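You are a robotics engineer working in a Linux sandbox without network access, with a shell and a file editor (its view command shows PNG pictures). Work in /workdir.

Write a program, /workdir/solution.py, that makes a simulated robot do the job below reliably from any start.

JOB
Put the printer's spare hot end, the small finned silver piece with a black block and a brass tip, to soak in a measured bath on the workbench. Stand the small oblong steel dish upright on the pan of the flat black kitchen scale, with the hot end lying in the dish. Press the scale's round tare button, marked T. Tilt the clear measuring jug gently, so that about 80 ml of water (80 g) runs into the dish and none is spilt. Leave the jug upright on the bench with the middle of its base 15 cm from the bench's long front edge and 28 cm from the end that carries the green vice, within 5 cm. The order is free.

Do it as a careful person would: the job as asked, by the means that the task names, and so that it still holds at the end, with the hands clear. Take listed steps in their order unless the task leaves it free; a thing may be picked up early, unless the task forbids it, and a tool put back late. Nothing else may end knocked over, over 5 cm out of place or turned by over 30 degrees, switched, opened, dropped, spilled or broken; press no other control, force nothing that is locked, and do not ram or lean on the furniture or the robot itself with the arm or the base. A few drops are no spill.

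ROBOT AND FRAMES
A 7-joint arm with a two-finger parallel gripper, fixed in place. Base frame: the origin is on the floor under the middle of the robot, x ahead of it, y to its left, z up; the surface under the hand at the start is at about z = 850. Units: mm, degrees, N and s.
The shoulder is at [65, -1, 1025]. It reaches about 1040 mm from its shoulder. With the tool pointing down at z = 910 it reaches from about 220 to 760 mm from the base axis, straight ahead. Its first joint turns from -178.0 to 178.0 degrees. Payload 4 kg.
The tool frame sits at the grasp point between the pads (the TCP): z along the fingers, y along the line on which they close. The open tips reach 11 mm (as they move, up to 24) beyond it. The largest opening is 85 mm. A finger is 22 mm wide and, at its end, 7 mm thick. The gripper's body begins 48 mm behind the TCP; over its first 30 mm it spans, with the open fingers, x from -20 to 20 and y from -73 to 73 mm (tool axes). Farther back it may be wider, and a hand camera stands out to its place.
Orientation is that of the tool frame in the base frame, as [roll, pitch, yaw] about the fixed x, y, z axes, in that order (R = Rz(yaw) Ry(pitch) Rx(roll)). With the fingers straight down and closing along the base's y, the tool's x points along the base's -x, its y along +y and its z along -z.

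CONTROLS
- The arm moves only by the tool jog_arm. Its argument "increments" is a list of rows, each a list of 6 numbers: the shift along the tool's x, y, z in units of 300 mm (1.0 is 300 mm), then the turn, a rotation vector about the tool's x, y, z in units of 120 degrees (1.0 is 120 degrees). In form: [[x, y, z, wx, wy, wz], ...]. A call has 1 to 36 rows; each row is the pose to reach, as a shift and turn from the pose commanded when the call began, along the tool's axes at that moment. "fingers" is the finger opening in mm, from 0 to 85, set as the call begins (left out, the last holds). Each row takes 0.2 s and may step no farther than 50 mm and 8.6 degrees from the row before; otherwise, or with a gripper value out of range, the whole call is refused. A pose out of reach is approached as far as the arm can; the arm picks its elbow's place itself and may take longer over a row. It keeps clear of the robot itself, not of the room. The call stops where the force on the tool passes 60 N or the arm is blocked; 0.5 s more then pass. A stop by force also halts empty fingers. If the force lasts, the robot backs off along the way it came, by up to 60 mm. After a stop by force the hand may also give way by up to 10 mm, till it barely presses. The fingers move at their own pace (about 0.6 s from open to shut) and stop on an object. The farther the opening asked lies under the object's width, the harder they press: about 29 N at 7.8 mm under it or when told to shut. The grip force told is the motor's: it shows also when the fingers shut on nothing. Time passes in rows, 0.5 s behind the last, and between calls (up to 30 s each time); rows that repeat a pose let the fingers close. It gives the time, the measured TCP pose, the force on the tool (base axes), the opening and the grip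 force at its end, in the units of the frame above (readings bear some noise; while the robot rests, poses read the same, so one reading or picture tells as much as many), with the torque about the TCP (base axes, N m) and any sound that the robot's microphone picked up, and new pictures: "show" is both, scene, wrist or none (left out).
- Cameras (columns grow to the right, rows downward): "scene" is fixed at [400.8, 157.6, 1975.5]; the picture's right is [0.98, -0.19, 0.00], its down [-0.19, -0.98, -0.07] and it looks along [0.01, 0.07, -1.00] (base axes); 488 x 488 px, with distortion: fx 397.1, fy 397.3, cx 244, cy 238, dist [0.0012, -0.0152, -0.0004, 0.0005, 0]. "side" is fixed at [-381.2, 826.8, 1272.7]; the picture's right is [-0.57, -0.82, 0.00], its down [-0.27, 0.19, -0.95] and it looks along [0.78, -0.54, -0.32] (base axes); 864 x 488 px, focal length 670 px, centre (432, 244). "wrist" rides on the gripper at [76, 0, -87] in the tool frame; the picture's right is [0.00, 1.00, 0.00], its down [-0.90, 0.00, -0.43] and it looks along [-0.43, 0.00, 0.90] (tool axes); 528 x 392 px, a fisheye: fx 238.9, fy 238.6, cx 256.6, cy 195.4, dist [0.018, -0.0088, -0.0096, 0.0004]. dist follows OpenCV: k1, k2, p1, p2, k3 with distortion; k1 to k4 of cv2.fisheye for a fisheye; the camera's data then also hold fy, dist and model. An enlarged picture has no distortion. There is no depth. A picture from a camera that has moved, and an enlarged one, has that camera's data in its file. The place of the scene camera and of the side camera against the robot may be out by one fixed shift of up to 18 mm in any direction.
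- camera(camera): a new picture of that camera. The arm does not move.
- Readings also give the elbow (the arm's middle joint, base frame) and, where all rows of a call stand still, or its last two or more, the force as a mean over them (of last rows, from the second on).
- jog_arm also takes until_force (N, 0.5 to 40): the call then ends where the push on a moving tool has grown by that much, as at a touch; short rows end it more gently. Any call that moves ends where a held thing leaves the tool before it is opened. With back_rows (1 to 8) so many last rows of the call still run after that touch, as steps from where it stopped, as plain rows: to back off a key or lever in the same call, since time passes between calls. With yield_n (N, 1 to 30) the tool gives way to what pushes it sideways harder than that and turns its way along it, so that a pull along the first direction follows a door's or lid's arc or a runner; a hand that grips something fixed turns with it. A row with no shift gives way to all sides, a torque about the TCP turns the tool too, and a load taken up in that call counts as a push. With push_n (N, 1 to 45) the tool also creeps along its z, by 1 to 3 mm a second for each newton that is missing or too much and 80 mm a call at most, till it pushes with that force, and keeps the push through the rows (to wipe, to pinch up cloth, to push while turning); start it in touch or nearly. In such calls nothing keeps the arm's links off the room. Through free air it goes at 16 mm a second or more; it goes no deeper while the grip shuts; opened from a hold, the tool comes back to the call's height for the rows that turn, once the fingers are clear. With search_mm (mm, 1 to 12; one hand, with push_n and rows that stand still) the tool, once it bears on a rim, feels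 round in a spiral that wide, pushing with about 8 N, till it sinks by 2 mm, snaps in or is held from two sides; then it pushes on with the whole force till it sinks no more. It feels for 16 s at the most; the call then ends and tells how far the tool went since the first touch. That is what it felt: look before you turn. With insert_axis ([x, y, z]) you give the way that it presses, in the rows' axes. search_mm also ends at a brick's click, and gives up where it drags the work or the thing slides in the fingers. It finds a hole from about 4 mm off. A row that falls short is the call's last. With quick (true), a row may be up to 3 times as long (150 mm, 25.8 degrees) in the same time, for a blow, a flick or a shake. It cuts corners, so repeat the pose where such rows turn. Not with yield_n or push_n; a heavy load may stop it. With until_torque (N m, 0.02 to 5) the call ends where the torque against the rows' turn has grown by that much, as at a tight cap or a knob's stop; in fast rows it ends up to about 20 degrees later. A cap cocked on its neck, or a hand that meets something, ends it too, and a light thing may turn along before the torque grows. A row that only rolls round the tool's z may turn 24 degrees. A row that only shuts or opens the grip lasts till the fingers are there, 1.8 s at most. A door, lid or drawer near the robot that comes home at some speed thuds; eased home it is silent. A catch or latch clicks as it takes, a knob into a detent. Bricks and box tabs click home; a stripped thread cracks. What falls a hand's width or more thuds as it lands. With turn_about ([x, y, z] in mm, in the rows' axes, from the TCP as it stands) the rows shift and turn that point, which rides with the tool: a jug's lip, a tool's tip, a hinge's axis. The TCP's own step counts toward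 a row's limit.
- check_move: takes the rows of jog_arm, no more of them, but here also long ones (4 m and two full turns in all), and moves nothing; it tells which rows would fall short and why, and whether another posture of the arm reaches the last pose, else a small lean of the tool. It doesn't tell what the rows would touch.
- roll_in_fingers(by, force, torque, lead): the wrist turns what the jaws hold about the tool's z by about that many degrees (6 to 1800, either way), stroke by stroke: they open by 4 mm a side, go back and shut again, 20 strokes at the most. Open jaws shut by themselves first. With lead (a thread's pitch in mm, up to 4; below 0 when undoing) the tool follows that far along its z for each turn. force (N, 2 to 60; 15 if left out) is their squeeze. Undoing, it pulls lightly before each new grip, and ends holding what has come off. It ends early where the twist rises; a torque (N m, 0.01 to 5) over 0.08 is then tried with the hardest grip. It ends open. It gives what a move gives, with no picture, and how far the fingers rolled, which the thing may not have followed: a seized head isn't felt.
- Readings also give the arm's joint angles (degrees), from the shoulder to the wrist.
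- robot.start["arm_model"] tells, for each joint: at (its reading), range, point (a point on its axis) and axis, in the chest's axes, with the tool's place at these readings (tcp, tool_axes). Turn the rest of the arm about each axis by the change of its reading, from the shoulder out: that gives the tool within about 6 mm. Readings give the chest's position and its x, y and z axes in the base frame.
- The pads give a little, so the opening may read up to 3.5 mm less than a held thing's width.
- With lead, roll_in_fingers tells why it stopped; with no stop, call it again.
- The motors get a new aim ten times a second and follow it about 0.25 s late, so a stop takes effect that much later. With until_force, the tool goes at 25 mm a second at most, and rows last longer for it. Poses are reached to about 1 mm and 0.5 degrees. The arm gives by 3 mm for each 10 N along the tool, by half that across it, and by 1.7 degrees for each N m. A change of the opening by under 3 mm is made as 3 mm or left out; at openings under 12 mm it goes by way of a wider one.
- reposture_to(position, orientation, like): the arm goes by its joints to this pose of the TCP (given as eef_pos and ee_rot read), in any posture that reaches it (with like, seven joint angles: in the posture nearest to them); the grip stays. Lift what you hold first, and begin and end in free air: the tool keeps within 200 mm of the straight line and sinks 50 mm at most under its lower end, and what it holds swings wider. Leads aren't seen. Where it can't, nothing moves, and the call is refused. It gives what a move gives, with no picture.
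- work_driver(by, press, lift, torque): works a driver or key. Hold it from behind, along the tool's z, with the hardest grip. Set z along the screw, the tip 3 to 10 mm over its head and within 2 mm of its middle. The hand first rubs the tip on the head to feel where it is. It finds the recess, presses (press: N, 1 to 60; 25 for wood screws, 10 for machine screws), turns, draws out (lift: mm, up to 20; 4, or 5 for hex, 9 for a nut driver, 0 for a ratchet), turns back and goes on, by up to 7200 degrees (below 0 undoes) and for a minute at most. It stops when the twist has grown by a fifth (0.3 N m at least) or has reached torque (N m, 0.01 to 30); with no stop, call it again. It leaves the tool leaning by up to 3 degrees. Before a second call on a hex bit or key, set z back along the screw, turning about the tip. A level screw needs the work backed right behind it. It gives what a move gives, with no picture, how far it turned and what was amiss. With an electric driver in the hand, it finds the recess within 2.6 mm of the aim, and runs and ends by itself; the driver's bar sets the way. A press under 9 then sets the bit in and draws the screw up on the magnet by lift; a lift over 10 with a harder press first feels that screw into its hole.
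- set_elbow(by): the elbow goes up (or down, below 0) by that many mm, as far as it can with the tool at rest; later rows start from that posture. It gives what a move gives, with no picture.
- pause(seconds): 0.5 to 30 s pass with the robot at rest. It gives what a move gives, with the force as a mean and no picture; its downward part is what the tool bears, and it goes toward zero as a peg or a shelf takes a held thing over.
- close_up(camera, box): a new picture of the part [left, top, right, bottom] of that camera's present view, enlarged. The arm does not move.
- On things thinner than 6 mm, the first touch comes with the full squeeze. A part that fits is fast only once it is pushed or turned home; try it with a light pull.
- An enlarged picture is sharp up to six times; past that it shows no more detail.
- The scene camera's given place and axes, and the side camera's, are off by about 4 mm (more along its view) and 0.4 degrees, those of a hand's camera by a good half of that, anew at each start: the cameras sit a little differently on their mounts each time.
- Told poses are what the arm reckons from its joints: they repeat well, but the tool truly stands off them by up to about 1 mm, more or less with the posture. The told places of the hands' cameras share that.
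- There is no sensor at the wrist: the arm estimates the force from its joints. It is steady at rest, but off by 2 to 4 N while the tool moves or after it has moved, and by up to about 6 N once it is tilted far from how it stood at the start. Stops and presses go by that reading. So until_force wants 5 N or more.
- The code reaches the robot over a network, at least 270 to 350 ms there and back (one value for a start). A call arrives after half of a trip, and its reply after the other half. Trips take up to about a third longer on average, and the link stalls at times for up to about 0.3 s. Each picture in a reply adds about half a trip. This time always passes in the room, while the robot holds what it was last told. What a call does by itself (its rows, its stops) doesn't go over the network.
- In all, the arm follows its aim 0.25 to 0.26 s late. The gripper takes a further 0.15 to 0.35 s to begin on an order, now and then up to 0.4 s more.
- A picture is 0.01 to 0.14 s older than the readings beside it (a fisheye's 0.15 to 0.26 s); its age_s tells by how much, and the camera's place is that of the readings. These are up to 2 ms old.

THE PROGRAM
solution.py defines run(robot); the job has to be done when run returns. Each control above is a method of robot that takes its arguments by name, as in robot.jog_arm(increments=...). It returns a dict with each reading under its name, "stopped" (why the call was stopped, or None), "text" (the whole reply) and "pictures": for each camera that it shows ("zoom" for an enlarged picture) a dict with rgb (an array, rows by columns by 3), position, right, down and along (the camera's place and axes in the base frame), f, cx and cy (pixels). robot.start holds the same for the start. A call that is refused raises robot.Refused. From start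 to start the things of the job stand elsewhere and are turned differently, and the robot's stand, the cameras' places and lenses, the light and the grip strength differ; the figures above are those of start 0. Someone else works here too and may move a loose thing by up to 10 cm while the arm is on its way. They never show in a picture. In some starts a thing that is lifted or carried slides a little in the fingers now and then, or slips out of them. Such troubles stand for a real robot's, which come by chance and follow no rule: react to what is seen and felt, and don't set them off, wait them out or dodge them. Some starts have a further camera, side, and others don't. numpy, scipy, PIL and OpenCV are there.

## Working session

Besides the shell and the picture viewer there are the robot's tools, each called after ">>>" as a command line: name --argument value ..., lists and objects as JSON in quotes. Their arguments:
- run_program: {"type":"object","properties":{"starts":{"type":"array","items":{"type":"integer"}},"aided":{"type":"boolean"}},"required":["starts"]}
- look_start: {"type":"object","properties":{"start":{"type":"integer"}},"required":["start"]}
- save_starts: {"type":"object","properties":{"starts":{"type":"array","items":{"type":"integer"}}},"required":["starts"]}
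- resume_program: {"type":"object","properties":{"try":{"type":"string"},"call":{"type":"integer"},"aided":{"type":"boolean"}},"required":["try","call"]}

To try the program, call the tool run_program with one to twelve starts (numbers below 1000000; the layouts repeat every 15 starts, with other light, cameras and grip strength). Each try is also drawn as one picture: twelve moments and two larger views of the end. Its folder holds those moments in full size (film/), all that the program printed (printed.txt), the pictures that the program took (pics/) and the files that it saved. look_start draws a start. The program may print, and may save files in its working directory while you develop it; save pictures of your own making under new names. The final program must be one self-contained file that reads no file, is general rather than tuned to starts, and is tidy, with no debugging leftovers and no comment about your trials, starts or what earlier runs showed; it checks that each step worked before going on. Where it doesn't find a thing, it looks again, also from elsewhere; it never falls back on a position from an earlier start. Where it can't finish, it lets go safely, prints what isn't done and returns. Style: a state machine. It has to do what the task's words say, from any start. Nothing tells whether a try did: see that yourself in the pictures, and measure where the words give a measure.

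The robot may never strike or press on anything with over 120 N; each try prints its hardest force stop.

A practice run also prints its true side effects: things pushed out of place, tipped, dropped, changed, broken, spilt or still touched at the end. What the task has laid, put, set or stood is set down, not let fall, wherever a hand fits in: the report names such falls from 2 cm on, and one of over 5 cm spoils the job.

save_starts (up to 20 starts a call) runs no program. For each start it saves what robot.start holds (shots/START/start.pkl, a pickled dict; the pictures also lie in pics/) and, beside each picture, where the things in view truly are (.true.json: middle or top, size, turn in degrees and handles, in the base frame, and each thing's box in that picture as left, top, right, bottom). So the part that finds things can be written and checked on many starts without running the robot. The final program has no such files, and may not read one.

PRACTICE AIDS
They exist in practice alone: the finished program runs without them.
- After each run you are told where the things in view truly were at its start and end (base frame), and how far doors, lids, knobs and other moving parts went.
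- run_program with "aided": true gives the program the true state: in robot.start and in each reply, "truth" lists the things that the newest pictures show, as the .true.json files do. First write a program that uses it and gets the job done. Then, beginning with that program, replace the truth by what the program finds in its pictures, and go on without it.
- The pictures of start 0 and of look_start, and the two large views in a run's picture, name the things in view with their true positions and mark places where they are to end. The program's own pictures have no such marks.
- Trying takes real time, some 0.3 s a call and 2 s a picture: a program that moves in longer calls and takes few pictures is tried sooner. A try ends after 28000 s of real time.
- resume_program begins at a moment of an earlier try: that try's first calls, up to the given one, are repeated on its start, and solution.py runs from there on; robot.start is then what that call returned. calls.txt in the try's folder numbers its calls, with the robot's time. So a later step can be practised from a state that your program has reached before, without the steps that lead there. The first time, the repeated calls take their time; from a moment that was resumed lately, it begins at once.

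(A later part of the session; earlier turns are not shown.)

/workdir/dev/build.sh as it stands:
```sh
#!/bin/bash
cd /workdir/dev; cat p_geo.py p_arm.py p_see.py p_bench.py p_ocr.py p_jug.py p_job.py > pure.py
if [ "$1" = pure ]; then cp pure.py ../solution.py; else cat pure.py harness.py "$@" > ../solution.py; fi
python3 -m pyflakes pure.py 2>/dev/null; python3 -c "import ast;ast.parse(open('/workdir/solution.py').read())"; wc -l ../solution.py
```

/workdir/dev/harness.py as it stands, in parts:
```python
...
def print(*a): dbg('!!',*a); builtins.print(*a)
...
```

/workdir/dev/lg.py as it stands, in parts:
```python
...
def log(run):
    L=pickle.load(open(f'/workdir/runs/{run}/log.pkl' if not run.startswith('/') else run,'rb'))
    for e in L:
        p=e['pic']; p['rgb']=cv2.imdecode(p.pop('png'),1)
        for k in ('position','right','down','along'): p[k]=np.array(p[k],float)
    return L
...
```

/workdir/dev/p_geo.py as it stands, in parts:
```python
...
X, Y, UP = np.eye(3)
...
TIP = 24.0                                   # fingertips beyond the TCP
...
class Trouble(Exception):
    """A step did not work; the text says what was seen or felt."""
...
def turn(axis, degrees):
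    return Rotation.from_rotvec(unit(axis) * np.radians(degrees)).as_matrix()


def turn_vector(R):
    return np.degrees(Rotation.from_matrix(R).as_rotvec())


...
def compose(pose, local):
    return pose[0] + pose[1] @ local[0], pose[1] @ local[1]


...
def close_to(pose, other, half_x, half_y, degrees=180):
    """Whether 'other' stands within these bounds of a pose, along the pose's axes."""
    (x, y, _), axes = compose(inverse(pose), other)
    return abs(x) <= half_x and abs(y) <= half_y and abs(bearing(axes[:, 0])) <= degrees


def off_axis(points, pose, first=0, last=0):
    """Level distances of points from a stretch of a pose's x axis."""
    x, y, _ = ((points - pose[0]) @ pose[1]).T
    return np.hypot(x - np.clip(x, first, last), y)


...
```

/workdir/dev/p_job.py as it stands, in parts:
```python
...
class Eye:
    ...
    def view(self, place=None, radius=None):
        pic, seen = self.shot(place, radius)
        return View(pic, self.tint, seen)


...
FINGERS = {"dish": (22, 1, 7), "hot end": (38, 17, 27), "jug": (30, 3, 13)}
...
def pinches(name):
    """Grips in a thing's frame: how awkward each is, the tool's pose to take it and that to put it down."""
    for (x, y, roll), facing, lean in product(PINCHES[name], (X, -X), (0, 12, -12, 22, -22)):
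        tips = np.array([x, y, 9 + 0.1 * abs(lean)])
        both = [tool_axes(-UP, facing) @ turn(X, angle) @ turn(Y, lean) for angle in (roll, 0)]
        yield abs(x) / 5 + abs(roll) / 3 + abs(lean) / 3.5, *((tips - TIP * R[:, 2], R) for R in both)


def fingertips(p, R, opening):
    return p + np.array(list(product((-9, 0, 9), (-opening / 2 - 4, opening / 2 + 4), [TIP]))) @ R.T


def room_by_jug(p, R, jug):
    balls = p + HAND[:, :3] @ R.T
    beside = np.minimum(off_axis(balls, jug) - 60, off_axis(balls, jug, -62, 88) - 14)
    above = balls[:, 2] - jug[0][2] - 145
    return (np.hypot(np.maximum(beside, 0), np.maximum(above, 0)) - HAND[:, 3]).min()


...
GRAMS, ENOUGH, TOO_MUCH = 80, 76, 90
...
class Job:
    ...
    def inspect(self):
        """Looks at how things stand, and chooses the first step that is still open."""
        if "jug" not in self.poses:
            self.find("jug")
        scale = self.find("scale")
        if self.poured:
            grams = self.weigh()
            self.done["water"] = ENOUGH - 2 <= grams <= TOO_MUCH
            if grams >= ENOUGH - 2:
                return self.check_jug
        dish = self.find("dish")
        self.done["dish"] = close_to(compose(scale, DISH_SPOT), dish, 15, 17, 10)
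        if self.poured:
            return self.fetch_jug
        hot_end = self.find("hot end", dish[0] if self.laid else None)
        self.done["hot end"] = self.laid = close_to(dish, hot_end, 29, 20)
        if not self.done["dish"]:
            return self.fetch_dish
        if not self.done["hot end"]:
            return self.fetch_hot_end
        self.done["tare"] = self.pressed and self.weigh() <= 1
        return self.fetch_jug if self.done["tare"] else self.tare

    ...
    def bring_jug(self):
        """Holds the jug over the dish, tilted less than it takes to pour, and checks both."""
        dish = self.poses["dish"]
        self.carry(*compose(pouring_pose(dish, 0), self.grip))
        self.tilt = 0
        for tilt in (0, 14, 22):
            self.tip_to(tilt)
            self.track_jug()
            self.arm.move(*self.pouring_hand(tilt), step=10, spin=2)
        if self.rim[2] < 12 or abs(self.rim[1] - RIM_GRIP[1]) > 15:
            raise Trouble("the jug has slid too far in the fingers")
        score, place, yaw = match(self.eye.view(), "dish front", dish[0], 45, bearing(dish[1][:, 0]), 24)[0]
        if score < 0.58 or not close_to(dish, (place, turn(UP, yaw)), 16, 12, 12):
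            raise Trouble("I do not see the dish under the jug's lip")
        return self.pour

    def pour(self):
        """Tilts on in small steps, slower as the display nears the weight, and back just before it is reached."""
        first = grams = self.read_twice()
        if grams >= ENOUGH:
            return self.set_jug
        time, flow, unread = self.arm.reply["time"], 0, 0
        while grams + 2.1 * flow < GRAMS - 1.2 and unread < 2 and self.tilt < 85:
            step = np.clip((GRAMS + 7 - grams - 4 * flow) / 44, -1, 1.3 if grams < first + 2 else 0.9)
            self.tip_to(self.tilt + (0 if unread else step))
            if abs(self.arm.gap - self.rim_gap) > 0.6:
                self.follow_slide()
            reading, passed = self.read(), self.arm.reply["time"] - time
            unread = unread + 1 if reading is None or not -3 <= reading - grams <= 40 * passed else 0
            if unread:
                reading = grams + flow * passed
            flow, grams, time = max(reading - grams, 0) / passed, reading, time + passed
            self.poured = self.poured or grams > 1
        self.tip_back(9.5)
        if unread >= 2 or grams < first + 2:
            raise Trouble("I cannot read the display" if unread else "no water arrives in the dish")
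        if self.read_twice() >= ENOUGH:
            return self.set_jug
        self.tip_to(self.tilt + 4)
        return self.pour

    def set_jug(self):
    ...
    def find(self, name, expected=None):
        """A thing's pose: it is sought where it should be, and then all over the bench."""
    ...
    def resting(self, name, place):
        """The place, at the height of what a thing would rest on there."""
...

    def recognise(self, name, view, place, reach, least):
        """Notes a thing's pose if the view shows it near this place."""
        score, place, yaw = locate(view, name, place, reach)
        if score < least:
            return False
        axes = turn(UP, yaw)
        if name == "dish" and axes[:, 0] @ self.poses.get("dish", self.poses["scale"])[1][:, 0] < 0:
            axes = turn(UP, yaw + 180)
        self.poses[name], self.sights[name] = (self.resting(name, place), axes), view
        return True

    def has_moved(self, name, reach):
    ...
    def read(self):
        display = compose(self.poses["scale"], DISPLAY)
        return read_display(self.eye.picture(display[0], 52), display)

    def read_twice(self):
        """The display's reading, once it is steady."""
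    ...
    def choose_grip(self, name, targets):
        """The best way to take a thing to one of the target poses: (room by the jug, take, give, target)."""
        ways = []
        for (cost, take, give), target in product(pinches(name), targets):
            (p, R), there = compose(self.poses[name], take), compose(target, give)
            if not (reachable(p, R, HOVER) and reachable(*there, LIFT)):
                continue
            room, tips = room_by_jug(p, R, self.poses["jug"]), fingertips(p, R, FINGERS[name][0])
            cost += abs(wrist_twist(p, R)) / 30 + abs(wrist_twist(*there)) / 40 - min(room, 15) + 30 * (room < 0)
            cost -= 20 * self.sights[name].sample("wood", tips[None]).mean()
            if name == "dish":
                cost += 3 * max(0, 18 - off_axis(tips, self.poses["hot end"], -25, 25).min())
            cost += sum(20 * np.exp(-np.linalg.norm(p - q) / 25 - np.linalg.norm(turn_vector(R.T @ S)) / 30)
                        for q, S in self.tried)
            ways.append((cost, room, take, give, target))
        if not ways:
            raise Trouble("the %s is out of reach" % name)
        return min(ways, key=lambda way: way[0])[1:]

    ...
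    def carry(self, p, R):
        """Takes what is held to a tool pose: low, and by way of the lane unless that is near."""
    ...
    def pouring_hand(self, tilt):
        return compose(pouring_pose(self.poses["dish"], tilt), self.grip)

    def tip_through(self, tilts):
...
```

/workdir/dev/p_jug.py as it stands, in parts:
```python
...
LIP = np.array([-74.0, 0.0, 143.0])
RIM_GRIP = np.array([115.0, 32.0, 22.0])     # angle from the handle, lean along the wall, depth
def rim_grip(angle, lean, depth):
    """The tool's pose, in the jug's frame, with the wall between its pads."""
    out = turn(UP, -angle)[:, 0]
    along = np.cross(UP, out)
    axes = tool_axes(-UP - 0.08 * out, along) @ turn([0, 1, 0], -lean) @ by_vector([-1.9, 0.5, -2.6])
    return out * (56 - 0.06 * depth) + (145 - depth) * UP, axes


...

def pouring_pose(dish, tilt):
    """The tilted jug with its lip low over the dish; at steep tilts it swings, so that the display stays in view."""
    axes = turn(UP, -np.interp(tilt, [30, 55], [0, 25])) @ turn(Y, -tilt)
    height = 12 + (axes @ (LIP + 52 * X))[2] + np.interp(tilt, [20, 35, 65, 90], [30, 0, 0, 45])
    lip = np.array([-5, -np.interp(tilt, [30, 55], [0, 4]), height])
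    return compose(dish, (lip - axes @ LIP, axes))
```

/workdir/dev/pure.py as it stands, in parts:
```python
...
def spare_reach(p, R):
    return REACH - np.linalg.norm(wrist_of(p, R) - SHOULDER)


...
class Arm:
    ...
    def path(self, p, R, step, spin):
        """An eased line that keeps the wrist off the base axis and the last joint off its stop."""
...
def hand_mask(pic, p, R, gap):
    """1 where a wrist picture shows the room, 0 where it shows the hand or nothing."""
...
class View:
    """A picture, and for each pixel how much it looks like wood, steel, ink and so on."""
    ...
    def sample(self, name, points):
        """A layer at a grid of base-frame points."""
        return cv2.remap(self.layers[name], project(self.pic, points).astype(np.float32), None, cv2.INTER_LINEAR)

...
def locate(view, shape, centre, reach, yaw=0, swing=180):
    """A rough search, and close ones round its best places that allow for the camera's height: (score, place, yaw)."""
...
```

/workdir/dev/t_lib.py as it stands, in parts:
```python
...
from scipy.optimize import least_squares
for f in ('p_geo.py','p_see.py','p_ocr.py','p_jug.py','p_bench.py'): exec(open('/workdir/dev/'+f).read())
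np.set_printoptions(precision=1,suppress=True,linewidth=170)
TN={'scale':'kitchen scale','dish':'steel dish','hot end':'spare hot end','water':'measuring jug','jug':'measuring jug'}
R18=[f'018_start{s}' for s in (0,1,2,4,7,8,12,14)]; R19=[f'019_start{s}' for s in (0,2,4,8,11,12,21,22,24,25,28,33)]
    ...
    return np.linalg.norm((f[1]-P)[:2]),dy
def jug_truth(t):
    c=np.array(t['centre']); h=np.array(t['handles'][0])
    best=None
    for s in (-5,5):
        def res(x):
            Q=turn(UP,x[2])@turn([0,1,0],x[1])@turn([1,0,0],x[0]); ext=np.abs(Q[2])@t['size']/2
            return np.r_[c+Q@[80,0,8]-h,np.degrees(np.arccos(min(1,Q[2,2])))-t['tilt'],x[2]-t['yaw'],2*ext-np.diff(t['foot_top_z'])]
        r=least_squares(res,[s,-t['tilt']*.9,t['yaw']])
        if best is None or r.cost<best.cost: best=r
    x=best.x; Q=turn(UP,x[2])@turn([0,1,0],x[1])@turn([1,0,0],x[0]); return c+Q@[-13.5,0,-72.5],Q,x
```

```bash
cd /workdir/dev; python3 - <<'E'
def sub(f,a,b):
    s=open(f).read(); assert s.count(a)==1,(f,a); open(f,'w').write(s.replace(a,b))
s=open('p_jug.py').read(); s=s[:s.index('def pouring_pose')]+'''def pouring_pose(dish, tilt, swing):
    """The tilted jug with its lip low over the dish and its handle swung towards the display's side."""
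    axes = turn(UP, -swing) @ turn(Y, -tilt)
    height = 12 + (axes @ (LIP + 52 * X))[2] + np.interp(tilt, [20, 35, 65, 90], [30, 0, 0, 45])
    return compose(dish, ([-5, -swing / 6, height] - axes @ LIP, axes))
'''; open('p_jug.py','w').write(s)
f='p_job.py'
sub(f,'''        return compose(pouring_pose(self.poses["dish"], tilt), self.grip)
''','''        """The tool's pose for a tilt; as far as the arm reaches, it swings to keep the display in view."""
        for swing in np.linspace(np.interp(tilt, [30, 52], [0, 18]), 0, 37):
            hand = compose(pouring_pose(self.poses["dish"], tilt, swing), self.grip)
            if spare_reach(*hand) > 12:
                break
        return hand
''')
sub(f,'self.carry(*compose(pouring_pose(dish, 0), self.grip))','self.carry(*self.pouring_hand(0))')
sub(f,'''        while grams + 2.1 * flow < GRAMS - 1.2 and unread < 2 and self.tilt < 85:
            step = np.clip((GRAMS + 7 - grams - 4 * flow) / 44, -1, 1.3 if grams < first + 2 else 0.9)
''','''        while grams + 2.1 * flow < GRAMS - 1.2 and unread < 2:
            step = np.clip((GRAMS + 7 - grams - 4 * flow) / 44, -1, 1.3 if grams < first + 2 else 0.9)
            if self.tilt > 85 or spare_reach(*self.pouring_hand(self.tilt + step)) < 0:
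                break
''')
sub(f,'''        if unread >= 2 or grams < first + 2:
            raise Trouble("I cannot read the display" if unread else "no water arrives in the dish")
        if self.read_twice() >= ENOUGH:
            return self.set_jug
''','''        if self.read_twice() >= ENOUGH:
            return self.set_jug
        if grams + 2.1 * flow < GRAMS - 1.2:
            raise Trouble("I cannot read the display" if unread else "I cannot tilt the jug any further")
''')
sub(f,'''    def recognise(self, name, view, place, reach, least):
        """Notes a thing's pose if the view shows it near this place."""
        score, place, yaw = locate(view, name, place, reach)
        if score < least:
            return False
        axes = turn(UP, yaw)
        if name == "dish" and axes[:, 0] @ self.poses.get("dish", self.poses["scale"])[1][:, 0] < 0:
            axes = turn(UP, yaw + 180)
        self.poses[name], self.sights[name] = (self.resting(name, place), axes), view
        return True
''','''    def recognise(self, name, view, place, reach, least):
        """Notes a thing's pose if the view shows it near this place; less will do where it stood before."""
        score, place, yaw = locate(view, name, place, reach)
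        pose, before = (self.resting(name, place), turn(UP, yaw)), self.poses.get(name)
        if name == "dish":
            pose = facing_like(pose, before or pose)
        if score < least - (0.1 if before and close_to(before, pose, 7, 7, 5) else 0):
            return False
        self.poses[name], self.sights[name] = pose, view
        return True
''')
sub(f,'''        dish = self.find("dish")
''','''        dish = self.poses["dish"] = facing_like(self.find("dish"), scale)
''')
sub('p_geo.py','''def off_axis(''','''def facing_like(pose, other):
    """Of a pose and its half turn, the one that faces more like 'other'."""
    return pose if pose[1][:, 0] @ other[1][:, 0] > 0 else (pose[0], pose[1] @ turn(UP, 180))


def off_axis(''')
sub(f,'''def fingertips(p, R, opening):
    return p + np.array(list(product((-9, 0, 9), (-opening / 2 - 4, opening / 2 + 4), [TIP]))) @ R.T
''','''def under_fingers(p, R, opening, margin):
    """Points under the open fingertips, and up to 'margin' round them."""
    xs, ys = np.linspace(-11 - margin / 2, 11 + margin / 2, 5), opening / 2 + np.linspace(2, 7 + margin, 3)
    return p + np.array(list(product(xs, np.r_[ys, -ys], [TIP]))) @ R.T
''')
sub(f,'''            room, tips = room_by_jug(p, R, self.poses["jug"]), fingertips(p, R, FINGERS[name][0])
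''','''            room, opening = room_by_jug(p, R, self.poses["jug"]), FINGERS[name][0]
''')
sub(f,'''            cost -= 20 * self.sights[name].sample("wood", tips[None]).mean()
            if name == "dish":
                cost += 3 * max(0, 18 - off_axis(tips, self.poses["hot end"], -25, 25).min())
''','''            cost -= 60 * self.sights[name].sample("wood", under_fingers(p, R, opening, 14)[None] + 8 * UP).mean()
            if name == "dish":
                beside = off_axis(under_fingers(p, R, opening, 0), self.poses["hot end"], -25, 25).min()
                cost += 3 * max(0, 15 - beside)
''')
E
./build.sh; cat > t12.py <<'E'
from lg import log
import sys
from scipy.optimize import least_squares
exec(open('pure.py').read()); src=open('t_lib.py').read(); exec(src[src.index('def jug_truth'):])
np.set_printoptions(precision=1,suppress=True,linewidth=170)
for r in sys.argv[1:]:
  for e in log(r):
    t=e['truth'].get('measuring jug')
    if t and ('figures' in e['tag'] or 'bring' in e['tag']):
        o,Q,x=jug_truth(t); h,G=Q.T@(e['p']-o),Q.T@e['R']
        f=least_squares(lambda c:np.r_[rim_grip(*c)[0]-h,2*turn_vector(G.T@rim_grip(*c)[1])],RIM_GRIP)
        d=e['poses']['dish']; print(e['tag'][:22],'rim',f.x,'res',f.fun,'tilt',t['tilt'],'lip',d[1].T@(o+Q@LIP-d[0]),'gap',e['gap'])
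E
python3 t12.py 020_start8; python3 - <<'E'
import sys; sys.path.insert(0,'/workdir/dev')
from lg import log
exec(open('/workdir/dev/pure.py').read())
L=log('020_start0'); e=L[12]; v=View(e['pic'],e['tint'],hand_mask(e['pic'],e['p'],e['R'],0)); pose=L[13]['poses']['dish']
for c,take,give in pinches('dish'):
    if abs(take[1][2,2])>.999 and take[1][0,0]>0:
        p,R=compose(pose,take); print(take[0],c,60*v.sample('wood',under_fingers(p,R,22,14)[None]+8*UP).mean(),room_by_jug(p,R,L[13]['poses']['jug']))
E
```

```text
1243 ../solution.py
33 fetch_jug/see_figur rim [119.4  31.1  22.4] res [-0.8  0.6  0.   0.3  0.  -0.7] tilt 0 lip [546.2  -4.9 126.1] gap 7.5
34 bring_jug/track_jug rim [119.5  29.2  20.4] res [-0.3  1.   0.  -3.2 -0.2  1.3] tilt 3 lip [ -4.4  -5.7 186.5] gap 7.5
35 bring_jug/track_jug rim [120.   26.8  18. ] res [ 0.5 -2.6 -0.1  4.   0.2 -1. ] tilt 9 lip [ -2.8 -15.5 182.4] gap 7.5
36 bring_jug/track_jug rim [120.7  27.5  18.6] res [-2.2 -1.1 -0.1  4.2  0.3 -2.8] tilt 19 lip [ -6.7 -13.8 167.2] gap 6.7
37 bring_jug rim [120.4  29.1  22.1] res [-1.8  2.9  0.1 -1.8 -0.1 -0.6] tilt 22 lip [ -7.2  -4.3 162. ] gap 6.7
50 pour/follow_slide/t rim [124.3  26.6  21.3] res [-4.1  2.8 -0.  -0.3  0.1 -2.5] tilt 35 lip [-10.6 -11.7 114.5] gap 7.5
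68 set_jug/track_jug/s rim [120.8  24.9  20.2] res [-1.6  0.5 -0.   0.9  0.1 -1.3] tilt 1 lip [ 684.5 -230.2  155.5] gap 6.4
[ 0. 29. 33.] 0.0 26.0 5.2634057669294805
[  0. -29.  33.] 0.0 30.0 -22.0
[30. 29. 33.] 6.0 22.584185 25.250696542640227
[ 30. -29.  33.] 6.0 30.0 -16.58857158292828
[-30.  29.  33.] 6.0 20.0 -6.64824022269843
[-30. -29.  33.] 6.0 30.0 -34.64209769768975
```

```bash
cd /workdir/dev; python3 - <<'E'
def sub(f,a,b):
    s=open(f).read(); assert s.count(a)==1,(f,a); open(f,'w').write(s.replace(a,b))
sub('p_job.py','min(room, 15)','min(room, 10)'); sub('p_job.py','cost -= 60 * self','cost -= 80 * self')
E
./build.sh; cat > summ.py <<'E'
import sys,re,glob,numpy as np
for d in sorted(sum([glob.glob('/workdir/runs/'+a+'*') for a in sys.argv[1:]],[]),key=lambda d:(d.split('_')[0],int(d.split('start')[-1]))):
    t=open(d+'/out.txt').read(); L=t.split('\n')
    st=''.join({'survey':'S','inspect':'.','fetch_dish':'d','set_dish':'D','fetch_hot_end':'h','lay_hot_end':'H','tare':'T','fetch_jug':'j','bring_jug':'B','pour':'P','set_jug':'J','check_jug':'c','recover':'!','give_up':'X','report':''}[m] for m in re.findall(r'^== (\w+)',t,re.M))
    def lo(p): 
        v=[float(x) for x in re.findall(p+r' (\d\.\d\d)',t)]; return '%.2f'%min(v) if v else '-'
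    rd=re.findall(r'read #\d+ (\w+) tilt (\S+)',t); pr=[(a,b) for a,b in rd if b!='None']
    on=[b for a,b in pr if a not in('0','None')]
    print(d.split('/')[-1],st,'| sc',lo('look_for locate scale'),'di',lo('look_for locate dish'),lo('has_moved locate dish'),lo('fetch_dish locate dish'),'he',lo('look_for locate hot end'),lo('has_moved locate hot end'),lo('fetch_hot_end locate hot end'),'jug',lo('locate jug'),lo('figures'),'front',lo('dish front'),
      '| onset',on[:1],'max',max([float(b) for a,b in pr]+[0]),'None',sum(a=='None' for a,b in rd),'g',rd[-1][0] if rd else '-','early',re.findall(r'early (\S+)',t))
    for l in L:
        if l.startswith(('!!','Traceback')) and 'job is done' not in l: print('      ',l[:150])
E
python3 summ.py 020
```

```text
1243 ../solution.py
020_start0 S.d!.dD.d!.dD.dD.dD.dD.dD.X | sc 0.66 di 0.85 0.66 0.61 he 0.83 - - jug 0.68 - front - | onset [] max 0 None 0 g - early ['-0.5', '0.0', '-0.2', '0.2', '-0.7', '0.7']
       !! fetch dish: the fingers met something on their way down to the dish
       !! fetch dish: the hand did not get where it was sent (stopped in row 5: the held thing left the tool; the commanded pose is now the measured one)
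       !! Not done: the dish is not standing on the pan; the hot end is not lying in the dish; the scale is not tared; the dish does not hold about 80 g of w
020_start8 S.dD.hH.T.jBPJ.c | sc 0.81 di 0.86 0.66 0.62 he 0.80 0.74 0.80 jug 0.62 0.35 front 0.76 | onset ['40.5'] max 43.9 None 0 g 79 early ['1.0', '1.3', '0.7']
```

>>> run_program --starts '[0,1,2,3,20,22,25,28]' --aided true

```text
start 0: the program ran to its end; ended at 404 s after 242 calls; force stops 0; side effects: none; picture: runs/021_start0/film.png
truly, at the start (base frame, mm): spare hot end middle [525.0, 240.0, 861.0], turned -136.0 degrees; steel dish middle [622.0, 304.0, 864.0], turned -139.0 degrees; kitchen scale tare button middle [206.0, 529.0, 869.0], slid to -0.0 (shut 0.0, open 2.0); measuring jug middle [686.0, 191.0, 922.0], turned -45.0 degrees; workbench top [403.0, 346.0, 850.0], turned -135.0 degrees; kitchen scale pan top [241.0, 641.0, 868.0], turned -45.0 degrees; small bolt middle [261.0, 455.0, 854.0], turned -115.0 degrees; small bolt middle [273.0, 492.0, 854.0], turned -5.0 degrees; green circuit board middle [346.0, 467.0, 858.0], turned -135.0 degrees; blue wire end middle [315.0, 535.0, 851.0], turned -120.0 degrees; blue circuit board middle [400.0, 414.0, 858.0], turned -125.0 degrees; kitchen scale middle [228.0, 629.0, 859.0], turned -45.0 degrees; nail brush middle [453.0, 297.0, 867.0], turned -53.0 degrees
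truly, at the end (base frame, mm): spare hot end middle [253.0, 658.0, 883.0], turned 132.0 degrees; steel dish middle [256.0, 651.0, 882.0], turned -46.0 degrees; kitchen scale tare button middle [206.0, 529.0, 869.0], slid to -0.0 (shut 0.0, open 2.0); measuring jug middle [620.0, -69.0, 922.0], turned -42.0 degrees; workbench top [403.0, 346.0, 850.0], turned -135.0 degrees; kitchen scale pan top [241.0, 641.0, 868.0], turned -45.0 degrees; printed gear middle [672.0, 71.0, 854.0], turned -135.0 degrees; small bolt middle [585.0, 151.0, 854.0], turned 65.0 degrees; sponge middle [781.0, -28.0, 866.0]; felt applicator middle [764.0, 57.0, 872.0], turned -125.0 degrees; nail brush middle [453.0, 297.0, 867.0], turned -53.0 degrees
truly, parts that move: kitchen scale tare button slides from 0 (shut) to 2 (open) mm: -0 at the start, -0 to 1.5 on the way, -0 at the end; dryer dial turns from 0 (shut) to 270 (open) degrees: 0 at the start, 0 to 0 on the way, 0 at the end; hot plate dial turns from 0 (shut) to 220 (open) degrees: 0 at the start, 0 to 0 on the way, 0 at the end; soldering dial turns from 0 (shut) to 220 (open) degrees: 0 at the start, 0 to 0 on the way, 0 at the end; bath dial turns from 0 (shut) to 120 (open) degrees: 0 at the start, 0 to 0 on the way, 0 at the end; sprung charger contact slides from 0 (shut) to 5 (open) mm: -0 at the start, -0 to -0 on the way, -0 at the end; vice jaw slides from 0 (shut) to 80 (open) mm: -0 at the start, -0 to -0 on the way, -0 at the end
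set dish: the dish has left the fingers
lay hot end: the hand did not get where it was sent (stopped in row 10: the held thing left the tool; the commanded pose is now the measured one)
The job is done.

start 1: the program ran to its end; ended at 401 s after 219 calls; force stops 0; side effects: flux brush was pushed out of place; cell was pushed out of place; picture: runs/021_start1/film.png
truly, at the start (base frame, mm): spare hot end middle [512.0, 272.0, 861.0], turned 176.0 degrees; steel dish middle [587.0, 340.0, 864.0], turned -139.0 degrees; kitchen scale tare button middle [171.0, 564.0, 869.0], slid to -0.0 (shut 0.0, open 2.0); measuring jug middle [650.0, 226.0, 922.0], turned -45.0 degrees; workbench top [368.0, 382.0, 850.0], turned -135.0 degrees; kitchen scale pan top [206.0, 677.0, 868.0], turned -45.0 degrees; small bolt middle [226.0, 490.0, 854.0], turned -115.0 degrees; small bolt middle [237.0, 527.0, 854.0], turned -5.0 degrees; green circuit board middle [311.0, 502.0, 858.0], turned -135.0 degrees; blue circuit board middle [364.0, 449.0, 858.0], turned -125.0 degrees; nail brush middle [417.0, 332.0, 867.0], turned -53.0 degrees; blue wire end middle [280.0, 570.0, 851.0], turned -120.0 degrees; half printed block middle [350.0, 591.0, 858.0], turned -108.0 degrees; green battery cell middle [479.0, 397.0, 859.0], turned -130.0 degrees; kitchen scale middle [193.0, 664.0, 859.0], turned -45.0 degrees; solder wire dispenser middle [458.0, 454.0, 858.0], turned -132.0 degrees
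truly, at the end (base frame, mm): spare hot end middle [202.0, 690.0, 883.0], turned 135.0 degrees; steel dish middle [212.0, 681.0, 882.0], turned -45.0 degrees; kitchen scale tare button middle [171.0, 564.0, 869.0], slid to -0.0 (shut 0.0, open 2.0); measuring jug middle [583.0, -36.0, 922.0], turned -46.0 degrees; workbench top [368.0, 382.0, 850.0], turned -135.0 degrees; kitchen scale pan top [206.0, 677.0, 868.0], turned -45.0 degrees; printed gear middle [636.0, 106.0, 854.0], turned -135.0 degrees; small bolt middle [550.0, 187.0, 854.0], turned 65.0 degrees; sponge middle [745.0, 7.0, 866.0]; felt applicator middle [728.0, 92.0, 872.0], turned -125.0 degrees
truly, parts that move: kitchen scale tare button slides from 0 (shut) to 2 (open) mm: -0 at the start, -0 to 1.5 on the way, -0 at the end; dryer dial turns from 0 (shut) to 270 (open) degrees: 0 at the start, 0 to 0 on the way, 0 at the end; bath dial turns from 0 (shut) to 120 (open) degrees: 0 at the start, 0 to 0 on the way, 0 at the end; hot plate dial turns from 0 (shut) to 220 (open) degrees: 0 at the start, 0 to 0 on the way, 0 at the end; soldering dial turns from 0 (shut) to 220 (open) degrees: 0 at the start, 0 to 0 on the way, 0 at the end; sprung charger contact slides from 0 (shut) to 5 (open) mm: -0 at the start, -0 to -0 on the way, -0 at the end; vice jaw slides from 0 (shut) to 80 (open) mm: -0 at the start, -0 to -0 on the way, -0 at the end
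The job is done.

start 2: the program ran to its end; ended at 453 s after 222 calls; force stops 0; side effects: none; picture: runs/021_start2/film.png
truly, at the start (base frame, mm): spare hot end middle [605.0, 237.0, 861.0], turned -155.0 degrees; steel dish middle [693.0, 304.0, 864.0], turned -139.0 degrees; kitchen scale tare button middle [277.0, 529.0, 869.0], slid to -0.0 (shut 0.0, open 2.0); measuring jug middle [757.0, 191.0, 922.0], turned -45.0 degrees; workbench top [474.0, 347.0, 850.0], turned -135.0 degrees; kitchen scale pan top [312.0, 641.0, 868.0], turned -45.0 degrees; nail brush middle [523.0, 297.0, 867.0], turned -53.0 degrees; blue circuit board middle [470.0, 414.0, 858.0], turned -125.0 degrees; green battery cell middle [585.0, 362.0, 859.0], turned -130.0 degrees; green circuit board middle [417.0, 467.0, 858.0], turned -135.0 degrees; small bolt middle [332.0, 455.0, 854.0], turned -115.0 degrees; purple battery cell middle [620.0, 327.0, 859.0], turned -142.0 degrees; small bolt middle [344.0, 492.0, 854.0], turned -5.0 degrees; solder wire dispenser middle [564.0, 419.0, 858.0], turned -132.0 degrees; small bolt middle [656.0, 151.0, 854.0], turned 65.0 degrees; cordless soldering iron middle [615.0, 559.0, 1029.0], turned -135.0 degrees
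truly, at the end (base frame, mm): spare hot end middle [336.0, 702.0, 883.0], turned 175.0 degrees; steel dish middle [342.0, 701.0, 882.0], turned -7.0 degrees; kitchen scale tare button middle [277.0, 529.0, 869.0], slid to -0.0 (shut 0.0, open 2.0); measuring jug middle [668.0, -88.0, 922.0], turned -45.0 degrees; workbench top [474.0, 347.0, 850.0], turned -135.0 degrees; kitchen scale pan top [312.0, 641.0, 868.0], turned -45.0 degrees; printed gear middle [742.0, 71.0, 854.0], turned -135.0 degrees; sponge middle [851.0, -28.0, 866.0]; small bolt middle [656.0, 151.0, 854.0], turned 65.0 degrees; felt applicator middle [834.0, 57.0, 872.0], turned -125.0 degrees; bed glue tin middle [894.0, 138.0, 860.0], turned -135.0 degrees; nail brush middle [531.0, 297.0, 867.0], turned -56.0 degrees
truly, parts that move: kitchen scale tare button slides from 0 (shut) to 2 (open) mm: -0 at the start, -0 to 2 on the way, -0 at the end; soldering dial turns from 0 (shut) to 220 (open) degrees: 0 at the start, 0 to 0 on the way, 0 at the end; dryer dial turns from 0 (shut) to 270 (open) degrees: 0 at the start, 0 to 0 on the way, 0 at the end; bath dial turns from 0 (shut) to 120 (open) degrees: 0 at the start, 0 to 0 on the way, 0 at the end; hot plate dial turns from 0 (shut) to 220 (open) degrees: 0 at the start, 0 to 0 on the way, 0 at the end; sprung charger contact slides from 0 (shut) to 5 (open) mm: -0 at the start, -0 to -0 on the way, -0 at the end; vice jaw slides from 0 (shut) to 80 (open) mm: -0 at the start, -0 to -0 on the way, -0 at the end
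set dish: the hand did not get where it was sent (stopped in row 8: the held thing left the tool; the commanded pose is now the measured one)
set dish: the hand did not get where it was sent (stopped in row 14: the held thing left the tool; the commanded pose is now the measured one)
bring jug: I do not see the dish under the jug's lip
set jug: the jug does not come to rest where it should (+30 mm)
set jug: the jug does not come to rest where it should (+30 mm)
set jug: the jug does not come to rest where it should (+30 mm)
set jug: the jug does not come to rest where it should (+30 mm)
set jug: the jug does not come to rest where it should (+30 mm)
set jug: the jug does not come to rest where it should (+30 mm)
set jug: the jug does not come to rest where it should (+30 mm)
set jug: the jug does not come to rest where it should (+30 mm)
Not done: the dish does not hold about 80 g of water; the jug is not standing at its place.

start 3: the program ran to its end; ended at 421 s after 206 calls; force stops 0; side effects: flux brush was pushed out of place; picture: runs/021_start3/film.png
truly, at the start (base frame, mm): spare hot end middle [597.0, 267.0, 861.0], turned -105.0 degrees; steel dish middle [482.0, 190.0, 864.0], turned 9.0 degrees; kitchen scale tare button middle [242.0, 564.0, 869.0], slid to -0.0 (shut 0.0, open 2.0); measuring jug middle [721.0, 226.0, 922.0], turned -45.0 degrees; workbench top [438.0, 382.0, 850.0], turned -135.0 degrees; kitchen scale pan top [276.0, 677.0, 868.0], turned -45.0 degrees
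truly, at the end (base frame, mm): spare hot end middle [277.0, 700.0, 883.0], turned 134.0 degrees; steel dish middle [286.0, 688.0, 882.0], turned 135.0 degrees; kitchen scale tare button middle [242.0, 564.0, 869.0], slid to -0.0 (shut 0.0, open 2.0); measuring jug middle [659.0, -37.0, 922.0], turned -47.0 degrees; workbench top [438.0, 382.0, 850.0], turned -135.0 degrees; kitchen scale pan top [276.0, 677.0, 868.0], turned -45.0 degrees; printed gear middle [707.0, 106.0, 854.0], turned -135.0 degrees; small bolt middle [620.0, 187.0, 854.0], turned 65.0 degrees; sponge middle [816.0, 7.0, 866.0]; felt applicator middle [799.0, 92.0, 872.0], turned -125.0 degrees; nail brush middle [551.0, 293.0, 867.0], turned -54.0 degrees
truly, parts that move: kitchen scale tare button slides from 0 (shut) to 2 (open) mm: -0 at the start, -0 to 1.5 on the way, -0 at the end; dryer dial turns from 0 (shut) to 270 (open) degrees: 0 at the start, 0 to 0 on the way, 0 at the end; bath dial turns from 0 (shut) to 120 (open) degrees: 0 at the start, 0 to 0 on the way, 0 at the end; hot plate dial turns from 0 (shut) to 220 (open) degrees: 0 at the start, 0 to 0 on the way, 0 at the end; soldering dial turns from 0 (shut) to 220 (open) degrees: 0 at the start, 0 to 0 on the way, 0 at the end; vice jaw slides from 0 (shut) to 80 (open) mm: -0 at the start, -0 to -0 on the way, -0 at the end; sprung charger contact slides from 0 (shut) to 5 (open) mm: -0 at the start, -0 to -0 on the way, -0 at the end
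The job is done.

start 20: the program ran to its end; ended at 458 s after 246 calls; force stops 0; side effects: flux brush was pushed out of place; picture: runs/021_start20/film.png
truly, at the start (base frame, mm): spare hot end middle [501.0, 273.0, 861.0], turned -60.0 degrees; steel dish middle [587.0, 340.0, 864.0], turned -139.0 degrees; kitchen scale tare button middle [171.0, 564.0, 869.0], slid to -0.0 (shut 0.0, open 2.0); measuring jug middle [650.0, 226.0, 922.0], turned -45.0 degrees; workbench top [368.0, 382.0, 850.0], turned -135.0 degrees; kitchen scale pan top [206.0, 677.0, 868.0], turned -45.0 degrees; printed gear middle [636.0, 106.0, 854.0], turned -135.0 degrees; nail brush middle [417.0, 332.0, 867.0], turned -53.0 degrees
truly, at the end (base frame, mm): spare hot end middle [200.0, 686.0, 883.0], turned 134.0 degrees; steel dish middle [207.0, 682.0, 882.0], turned -46.0 degrees; kitchen scale tare button middle [171.0, 564.0, 869.0], slid to -0.0 (shut 0.0, open 2.0); measuring jug middle [581.0, -36.0, 922.0], turned -48.0 degrees; workbench top [368.0, 382.0, 850.0], turned -135.0 degrees; kitchen scale pan top [206.0, 677.0, 868.0], turned -45.0 degrees; nail brush middle [651.0, 35.0, 867.0], turned 17.0 degrees; printed gear middle [636.0, 106.0, 854.0], turned -135.0 degrees; small bolt middle [550.0, 187.0, 854.0], turned 65.0 degrees; sponge middle [745.0, 7.0, 866.0]; felt applicator middle [728.0, 92.0, 872.0], turned -125.0 degrees
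truly, parts that move: kitchen scale tare button slides from 0 (shut) to 2 (open) mm: -0 at the start, -0 to 2 on the way, -0 at the end; bath dial turns from 0 (shut) to 120 (open) degrees: 0 at the start, 0 to 0 on the way, 0 at the end; dryer dial turns from 0 (shut) to 270 (open) degrees: 0 at the start, 0 to 0 on the way, 0 at the end; hot plate dial turns from 0 (shut) to 220 (open) degrees: 0 at the start, 0 to 0 on the way, 0 at the end; soldering dial turns from 0 (shut) to 220 (open) degrees: 0 at the start, 0 to 0 on the way, 0 at the end; sprung charger contact slides from 0 (shut) to 5 (open) mm: -0 at the start, -0 to -0 on the way, -0 at the end; vice jaw slides from 0 (shut) to 80 (open) mm: -0 at the start, -0 to -0 on the way, -0 at the end
lay hot end: the hand did not get where it was sent (stopped in row 23: the held thing left the tool; the commanded pose is now the measured one)
lay hot end: the hand did not get where it was sent (stopped in row 11: the held thing left the tool; the commanded pose is now the measured one)
Not done: the dish does not hold about 80 g of water.

start 22: the program ran to its end; ended at 509 s after 264 calls; force stops 0; side effects: flux brush was pushed out of place; loose bolt was pushed out of place; picture: runs/021_start22/film.png
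truly, at the start (base frame, mm): spare hot end middle [527.0, 267.0, 861.0], turned -105.0 degrees; steel dish middle [433.0, 166.0, 864.0], turned 114.0 degrees; kitchen scale tare button middle [171.0, 564.0, 869.0], slid to -0.0 (shut 0.0, open 2.0); measuring jug middle [650.0, 226.0, 922.0], turned -45.0 degrees; workbench top [368.0, 382.0, 850.0], turned -135.0 degrees; kitchen scale pan top [206.0, 677.0, 868.0], turned -45.0 degrees; nail brush middle [417.0, 332.0, 867.0], turned -53.0 degrees; printed gear middle [636.0, 106.0, 854.0], turned -135.0 degrees; purple battery cell middle [514.0, 362.0, 859.0], turned -142.0 degrees; green battery cell middle [479.0, 397.0, 859.0], turned -130.0 degrees; blue circuit board middle [364.0, 449.0, 858.0], turned -125.0 degrees
truly, at the end (base frame, mm): spare hot end middle [205.0, 693.0, 883.0], turned 135.0 degrees; steel dish middle [214.0, 684.0, 882.0], turned 135.0 degrees; kitchen scale tare button middle [171.0, 564.0, 869.0], slid to -0.0 (shut 0.0, open 2.0); measuring jug middle [580.0, -33.0, 922.0], turned -45.0 degrees; workbench top [368.0, 382.0, 850.0], turned -135.0 degrees; kitchen scale pan top [206.0, 677.0, 868.0], turned -45.0 degrees; nail brush middle [584.0, 86.0, 867.0], turned 12.0 degrees; printed gear middle [650.0, 106.0, 854.0], turned -127.0 degrees; sponge middle [745.0, 7.0, 866.0]; felt applicator middle [728.0, 92.0, 872.0], turned -125.0 degrees
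truly, parts that move: kitchen scale tare button slides from 0 (shut) to 2 (open) mm: -0 at the start, -0 to 2 on the way, -0 at the end; bath dial turns from 0 (shut) to 120 (open) degrees: 0 at the start, 0 to 0 on the way, 0 at the end; dryer dial turns from 0 (shut) to 270 (open) degrees: 0 at the start, 0 to 0 on the way, 0 at the end; hot plate dial turns from 0 (shut) to 220 (open) degrees: 0 at the start, 0 to 0 on the way, 0 at the end; vice jaw slides from 0 (shut) to 80 (open) mm: -0 at the start, -0 to -0 on the way, -0 at the end; soldering dial turns from 0 (shut) to 220 (open) degrees: 0 at the start, 0 to 0 on the way, 0 at the end
inspect: I cannot read the display
The job is done.

start 25: the program ran to its end; ended at 527 s after 294 calls; force stops 0; side effects: flux brush was pushed out of place; loose bolt was pushed out of place; picture: runs/021_start25/film.png
truly, at the start (base frame, mm): spare hot end middle [527.0, 267.0, 861.0], turned -105.0 degrees; steel dish middle [389.0, 216.0, 864.0], turned -23.0 degrees; kitchen scale tare button middle [171.0, 564.0, 869.0], slid to -0.0 (shut 0.0, open 2.0); measuring jug middle [650.0, 226.0, 922.0], turned -45.0 degrees; workbench top [368.0, 382.0, 850.0], turned -135.0 degrees; kitchen scale pan top [206.0, 677.0, 868.0], turned -45.0 degrees; nail brush middle [417.0, 332.0, 867.0], turned -53.0 degrees; blue circuit board middle [364.0, 449.0, 858.0], turned -125.0 degrees; green circuit board middle [311.0, 502.0, 858.0], turned -135.0 degrees; cordless soldering iron middle [509.0, 594.0, 1029.0], turned -135.0 degrees; green battery cell middle [479.0, 397.0, 859.0], turned -130.0 degrees
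truly, at the end (base frame, mm): spare hot end middle [209.0, 689.0, 883.0], turned 133.0 degrees; steel dish middle [213.0, 682.0, 882.0], turned -46.0 degrees; kitchen scale tare button middle [171.0, 564.0, 869.0], slid to -0.0 (shut 0.0, open 2.0); measuring jug middle [577.0, -28.0, 922.0], turned -40.0 degrees; workbench top [368.0, 382.0, 850.0], turned -135.0 degrees; kitchen scale pan top [206.0, 677.0, 868.0], turned -45.0 degrees; nail brush middle [586.0, 101.0, 867.0], turned -28.0 degrees; printed gear middle [651.0, 105.0, 854.0], turned -121.0 degrees; felt applicator middle [728.0, 92.0, 872.0], turned -125.0 degrees; sponge middle [745.0, 7.0, 866.0]
truly, parts that move: kitchen scale tare button slides from 0 (shut) to 2 (open) mm: -0 at the start, -0 to 1.5 on the way, -0 at the end; dryer dial turns from 0 (shut) to 270 (open) degrees: 0 at the start, 0 to 0 on the way, 0 at the end; bath dial turns from 0 (shut) to 120 (open) degrees: 0 at the start, 0 to 0 on the way, 0 at the end; hot plate dial turns from 0 (shut) to 220 (open) degrees: 0 at the start, 0 to 0 on the way, 0 at the end; soldering dial turns from 0 (shut) to 220 (open) degrees: 0 at the start, 0 to 0 on the way, 0 at the end; vice jaw slides from 0 (shut) to 80 (open) mm: -0 at the start, -0 to -0 on the way, -0 at the end
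fetch dish: the hand did not get where it was sent (stopped in row 5: the held thing left the tool; the commanded pose is now the measured one)
lay hot end: the hand did not get where it was sent (stopped in row 1: the held thing left the tool; the commanded pose is now the measured one)
The job is done.

start 28: the program ran to its end; ended at 446 s after 233 calls; force stops 0; side effects: none; picture: runs/021_start28/film.png
truly, at the start (base frame, mm): spare hot end middle [562.0, 232.0, 861.0], turned -105.0 degrees; steel dish middle [466.0, 121.0, 864.0], turned 171.0 degrees; kitchen scale tare button middle [206.0, 529.0, 869.0], slid to -0.0 (shut 0.0, open 2.0); measuring jug middle [686.0, 191.0, 922.0], turned -45.0 degrees; workbench top [403.0, 347.0, 850.0], turned -135.0 degrees; kitchen scale pan top [241.0, 641.0, 868.0], turned -45.0 degrees; nail brush middle [452.0, 297.0, 867.0], turned -53.0 degrees; red wire end middle [381.0, 347.0, 851.0], turned -75.0 degrees; blue circuit board middle [399.0, 414.0, 858.0], turned -125.0 degrees; green battery cell middle [514.0, 362.0, 859.0], turned -130.0 degrees; cordless soldering iron middle [545.0, 559.0, 1029.0], turned -135.0 degrees; purple battery cell middle [549.0, 327.0, 859.0], turned -142.0 degrees; green circuit board middle [346.0, 467.0, 858.0], turned -135.0 degrees; solder wire dispenser middle [494.0, 419.0, 858.0], turned -132.0 degrees; small bolt middle [261.0, 455.0, 854.0], turned -115.0 degrees; soldering dial middle [520.0, 498.0, 886.0], turned to 0.0 degrees (shut 0.0, open 220.0)
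truly, at the end (base frame, mm): spare hot end middle [243.0, 659.0, 883.0], turned 135.0 degrees; steel dish middle [246.0, 653.0, 882.0], turned -45.0 degrees; kitchen scale tare button middle [206.0, 529.0, 869.0], slid to -0.0 (shut 0.0, open 2.0); measuring jug middle [618.0, -60.0, 922.0], turned -46.0 degrees; workbench top [403.0, 347.0, 850.0], turned -135.0 degrees; kitchen scale pan top [241.0, 641.0, 868.0], turned -45.0 degrees; printed gear middle [672.0, 71.0, 854.0], turned -135.0 degrees; small bolt middle [585.0, 151.0, 854.0], turned 65.0 degrees; felt applicator middle [764.0, 57.0, 872.0], turned -125.0 degrees; sponge middle [781.0, -28.0, 866.0]; nail brush middle [452.0, 297.0, 867.0], turned -53.0 degrees
truly, parts that move: kitchen scale tare button slides from 0 (shut) to 2 (open) mm: -0 at the start, -0 to 1.5 on the way, -0 at the end; soldering dial turns from 0 (shut) to 220 (open) degrees: 0 at the start, 0 to 0 on the way, 0 at the end; bath dial turns from 0 (shut) to 120 (open) degrees: 0 at the start, 0 to 0 on the way, 0 at the end; dryer dial turns from 0 (shut) to 270 (open) degrees: 0 at the start, 0 to 0 on the way, 0 at the end; hot plate dial turns from 0 (shut) to 220 (open) degrees: 0 at the start, 0 to 0 on the way, 0 at the end; vice jaw slides from 0 (shut) to 80 (open) mm: -0 at the start, -0 to -0 on the way, -0 at the end
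The job is done.
```

```bash
cd /workdir/dev; python3 summ.py 021 | cut -c1-220 | grep -v "+30 mm"
```

```text
021_start0 S.dD!.hH!.hH.T.jBPPJ.c | sc 0.80 di 0.85 0.64 0.60 he 0.62 0.77 0.70 jug 0.63 0.41 front 0.84 | onset ['41.5'] max 45.2 None 2 g 78 early ['0.0', '1.4']
       !! set dish: the dish has left the fingers
       !! lay hot end: the hand did not get where it was sent (stopped in row 10: the held thing left the tool; the commanded pose is now the measured one)
021_start1 S.dD.hjJ.hH.T.jBPJ.c | sc 0.82 di 0.85 0.67 0.65 he 0.85 0.73 0.65 jug 0.63 0.33 front 0.78 | onset ['35.7'] max 40.0 None 2 g 84 early ['4.0', '4.1', '0.4', '4.3']
021_start2 S.dD!.dD!.dD.hHH.T.T.jB!J!J!J!J!J!J!J!J!X | sc 0.86 di 0.25 0.54 0.59 he 0.85 0.75 0.65 jug 0.67 0.16 front 0.30 | onset [] max 0 None 0 g 0 early ['0.4', '-0.5']
       !! set dish: the hand did not get where it was sent (stopped in row 8: the held thing left the tool; the commanded pose is now the measured one)
       !! set dish: the hand did not get where it was sent (stopped in row 14: the held thing left the tool; the commanded pose is now the measured one)
       !! bring jug: I do not see the dish under the jug's lip
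       !! Not done: the dish does not hold about 80 g of water; the jug is not standing at its place.
021_start3 S.dD.hjJ.hH.T.jBPJ.c | sc 0.85 di 0.88 0.63 0.62 he 0.86 0.76 0.59 jug 0.60 0.24 front 0.87 | onset ['36.3'] max 41.6 None 1 g 84 early ['13.0', '-1.1', '0.6', '4.2']
021_start20 S.dD.hH!.hH!.hH.T.T.jBPJ.c | sc 0.85 di 0.85 0.66 0.62 he 0.84 0.83 0.72 jug 0.58 0.35 front 0.80 | onset ['44.1'] max 48.4 None 2 g 92 early ['6.9', '-0.6', '4.0']
       !! lay hot end: the hand did not get where it was sent (stopped in row 23: the held thing left the tool; the commanded pose is now the measured one)
       !! lay hot end: the hand did not get where it was sent (stopped in row 11: the held thing left the tool; the commanded pose is now the measured one)
       !! Not done: the dish does not hold about 80 g of water.
021_start22 S.dD.hjJ.hH.T.T.T.!.jBPJ.c | sc 0.86 di 0.83 0.68 0.65 he 0.84 0.83 0.67 jug 0.62 0.22 front 0.80 | onset ['46.7'] max 50.2 None 7 g 86 early ['1.3', '-0.3', '0.3', '2.7']
       !! inspect: I cannot read the display
021_start25 S.d!.dD.hjJ.hH!.hH.T.jBPPJ.c | sc 0.84 di 0.76 0.65 0.62 he 0.81 0.76 0.79 jug 0.54 0.28 front 0.75 | onset ['44.4'] max 48.4 None 2 g 87 early ['3.0', '1.6', '1.7', '2.3']
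       !! fetch dish: the hand did not get where it was sent (stopped in row 5: the held thing left the tool; the commanded pose is now the measured one)
       !! lay hot end: the hand did not get where it was sent (stopped in row 1: the held thing left the tool; the commanded pose is now the measured one)
021_start28 S.dD.hjJ.hH.T.jBPJ.c | sc 0.86 di 0.87 0.67 0.63 he 0.85 0.86 0.80 jug 0.59 0.32 front 0.81 | onset ['44.6'] max 48.1 None 1 g 77 early ['0.4', '0.1', '0.3', '3.3']
```

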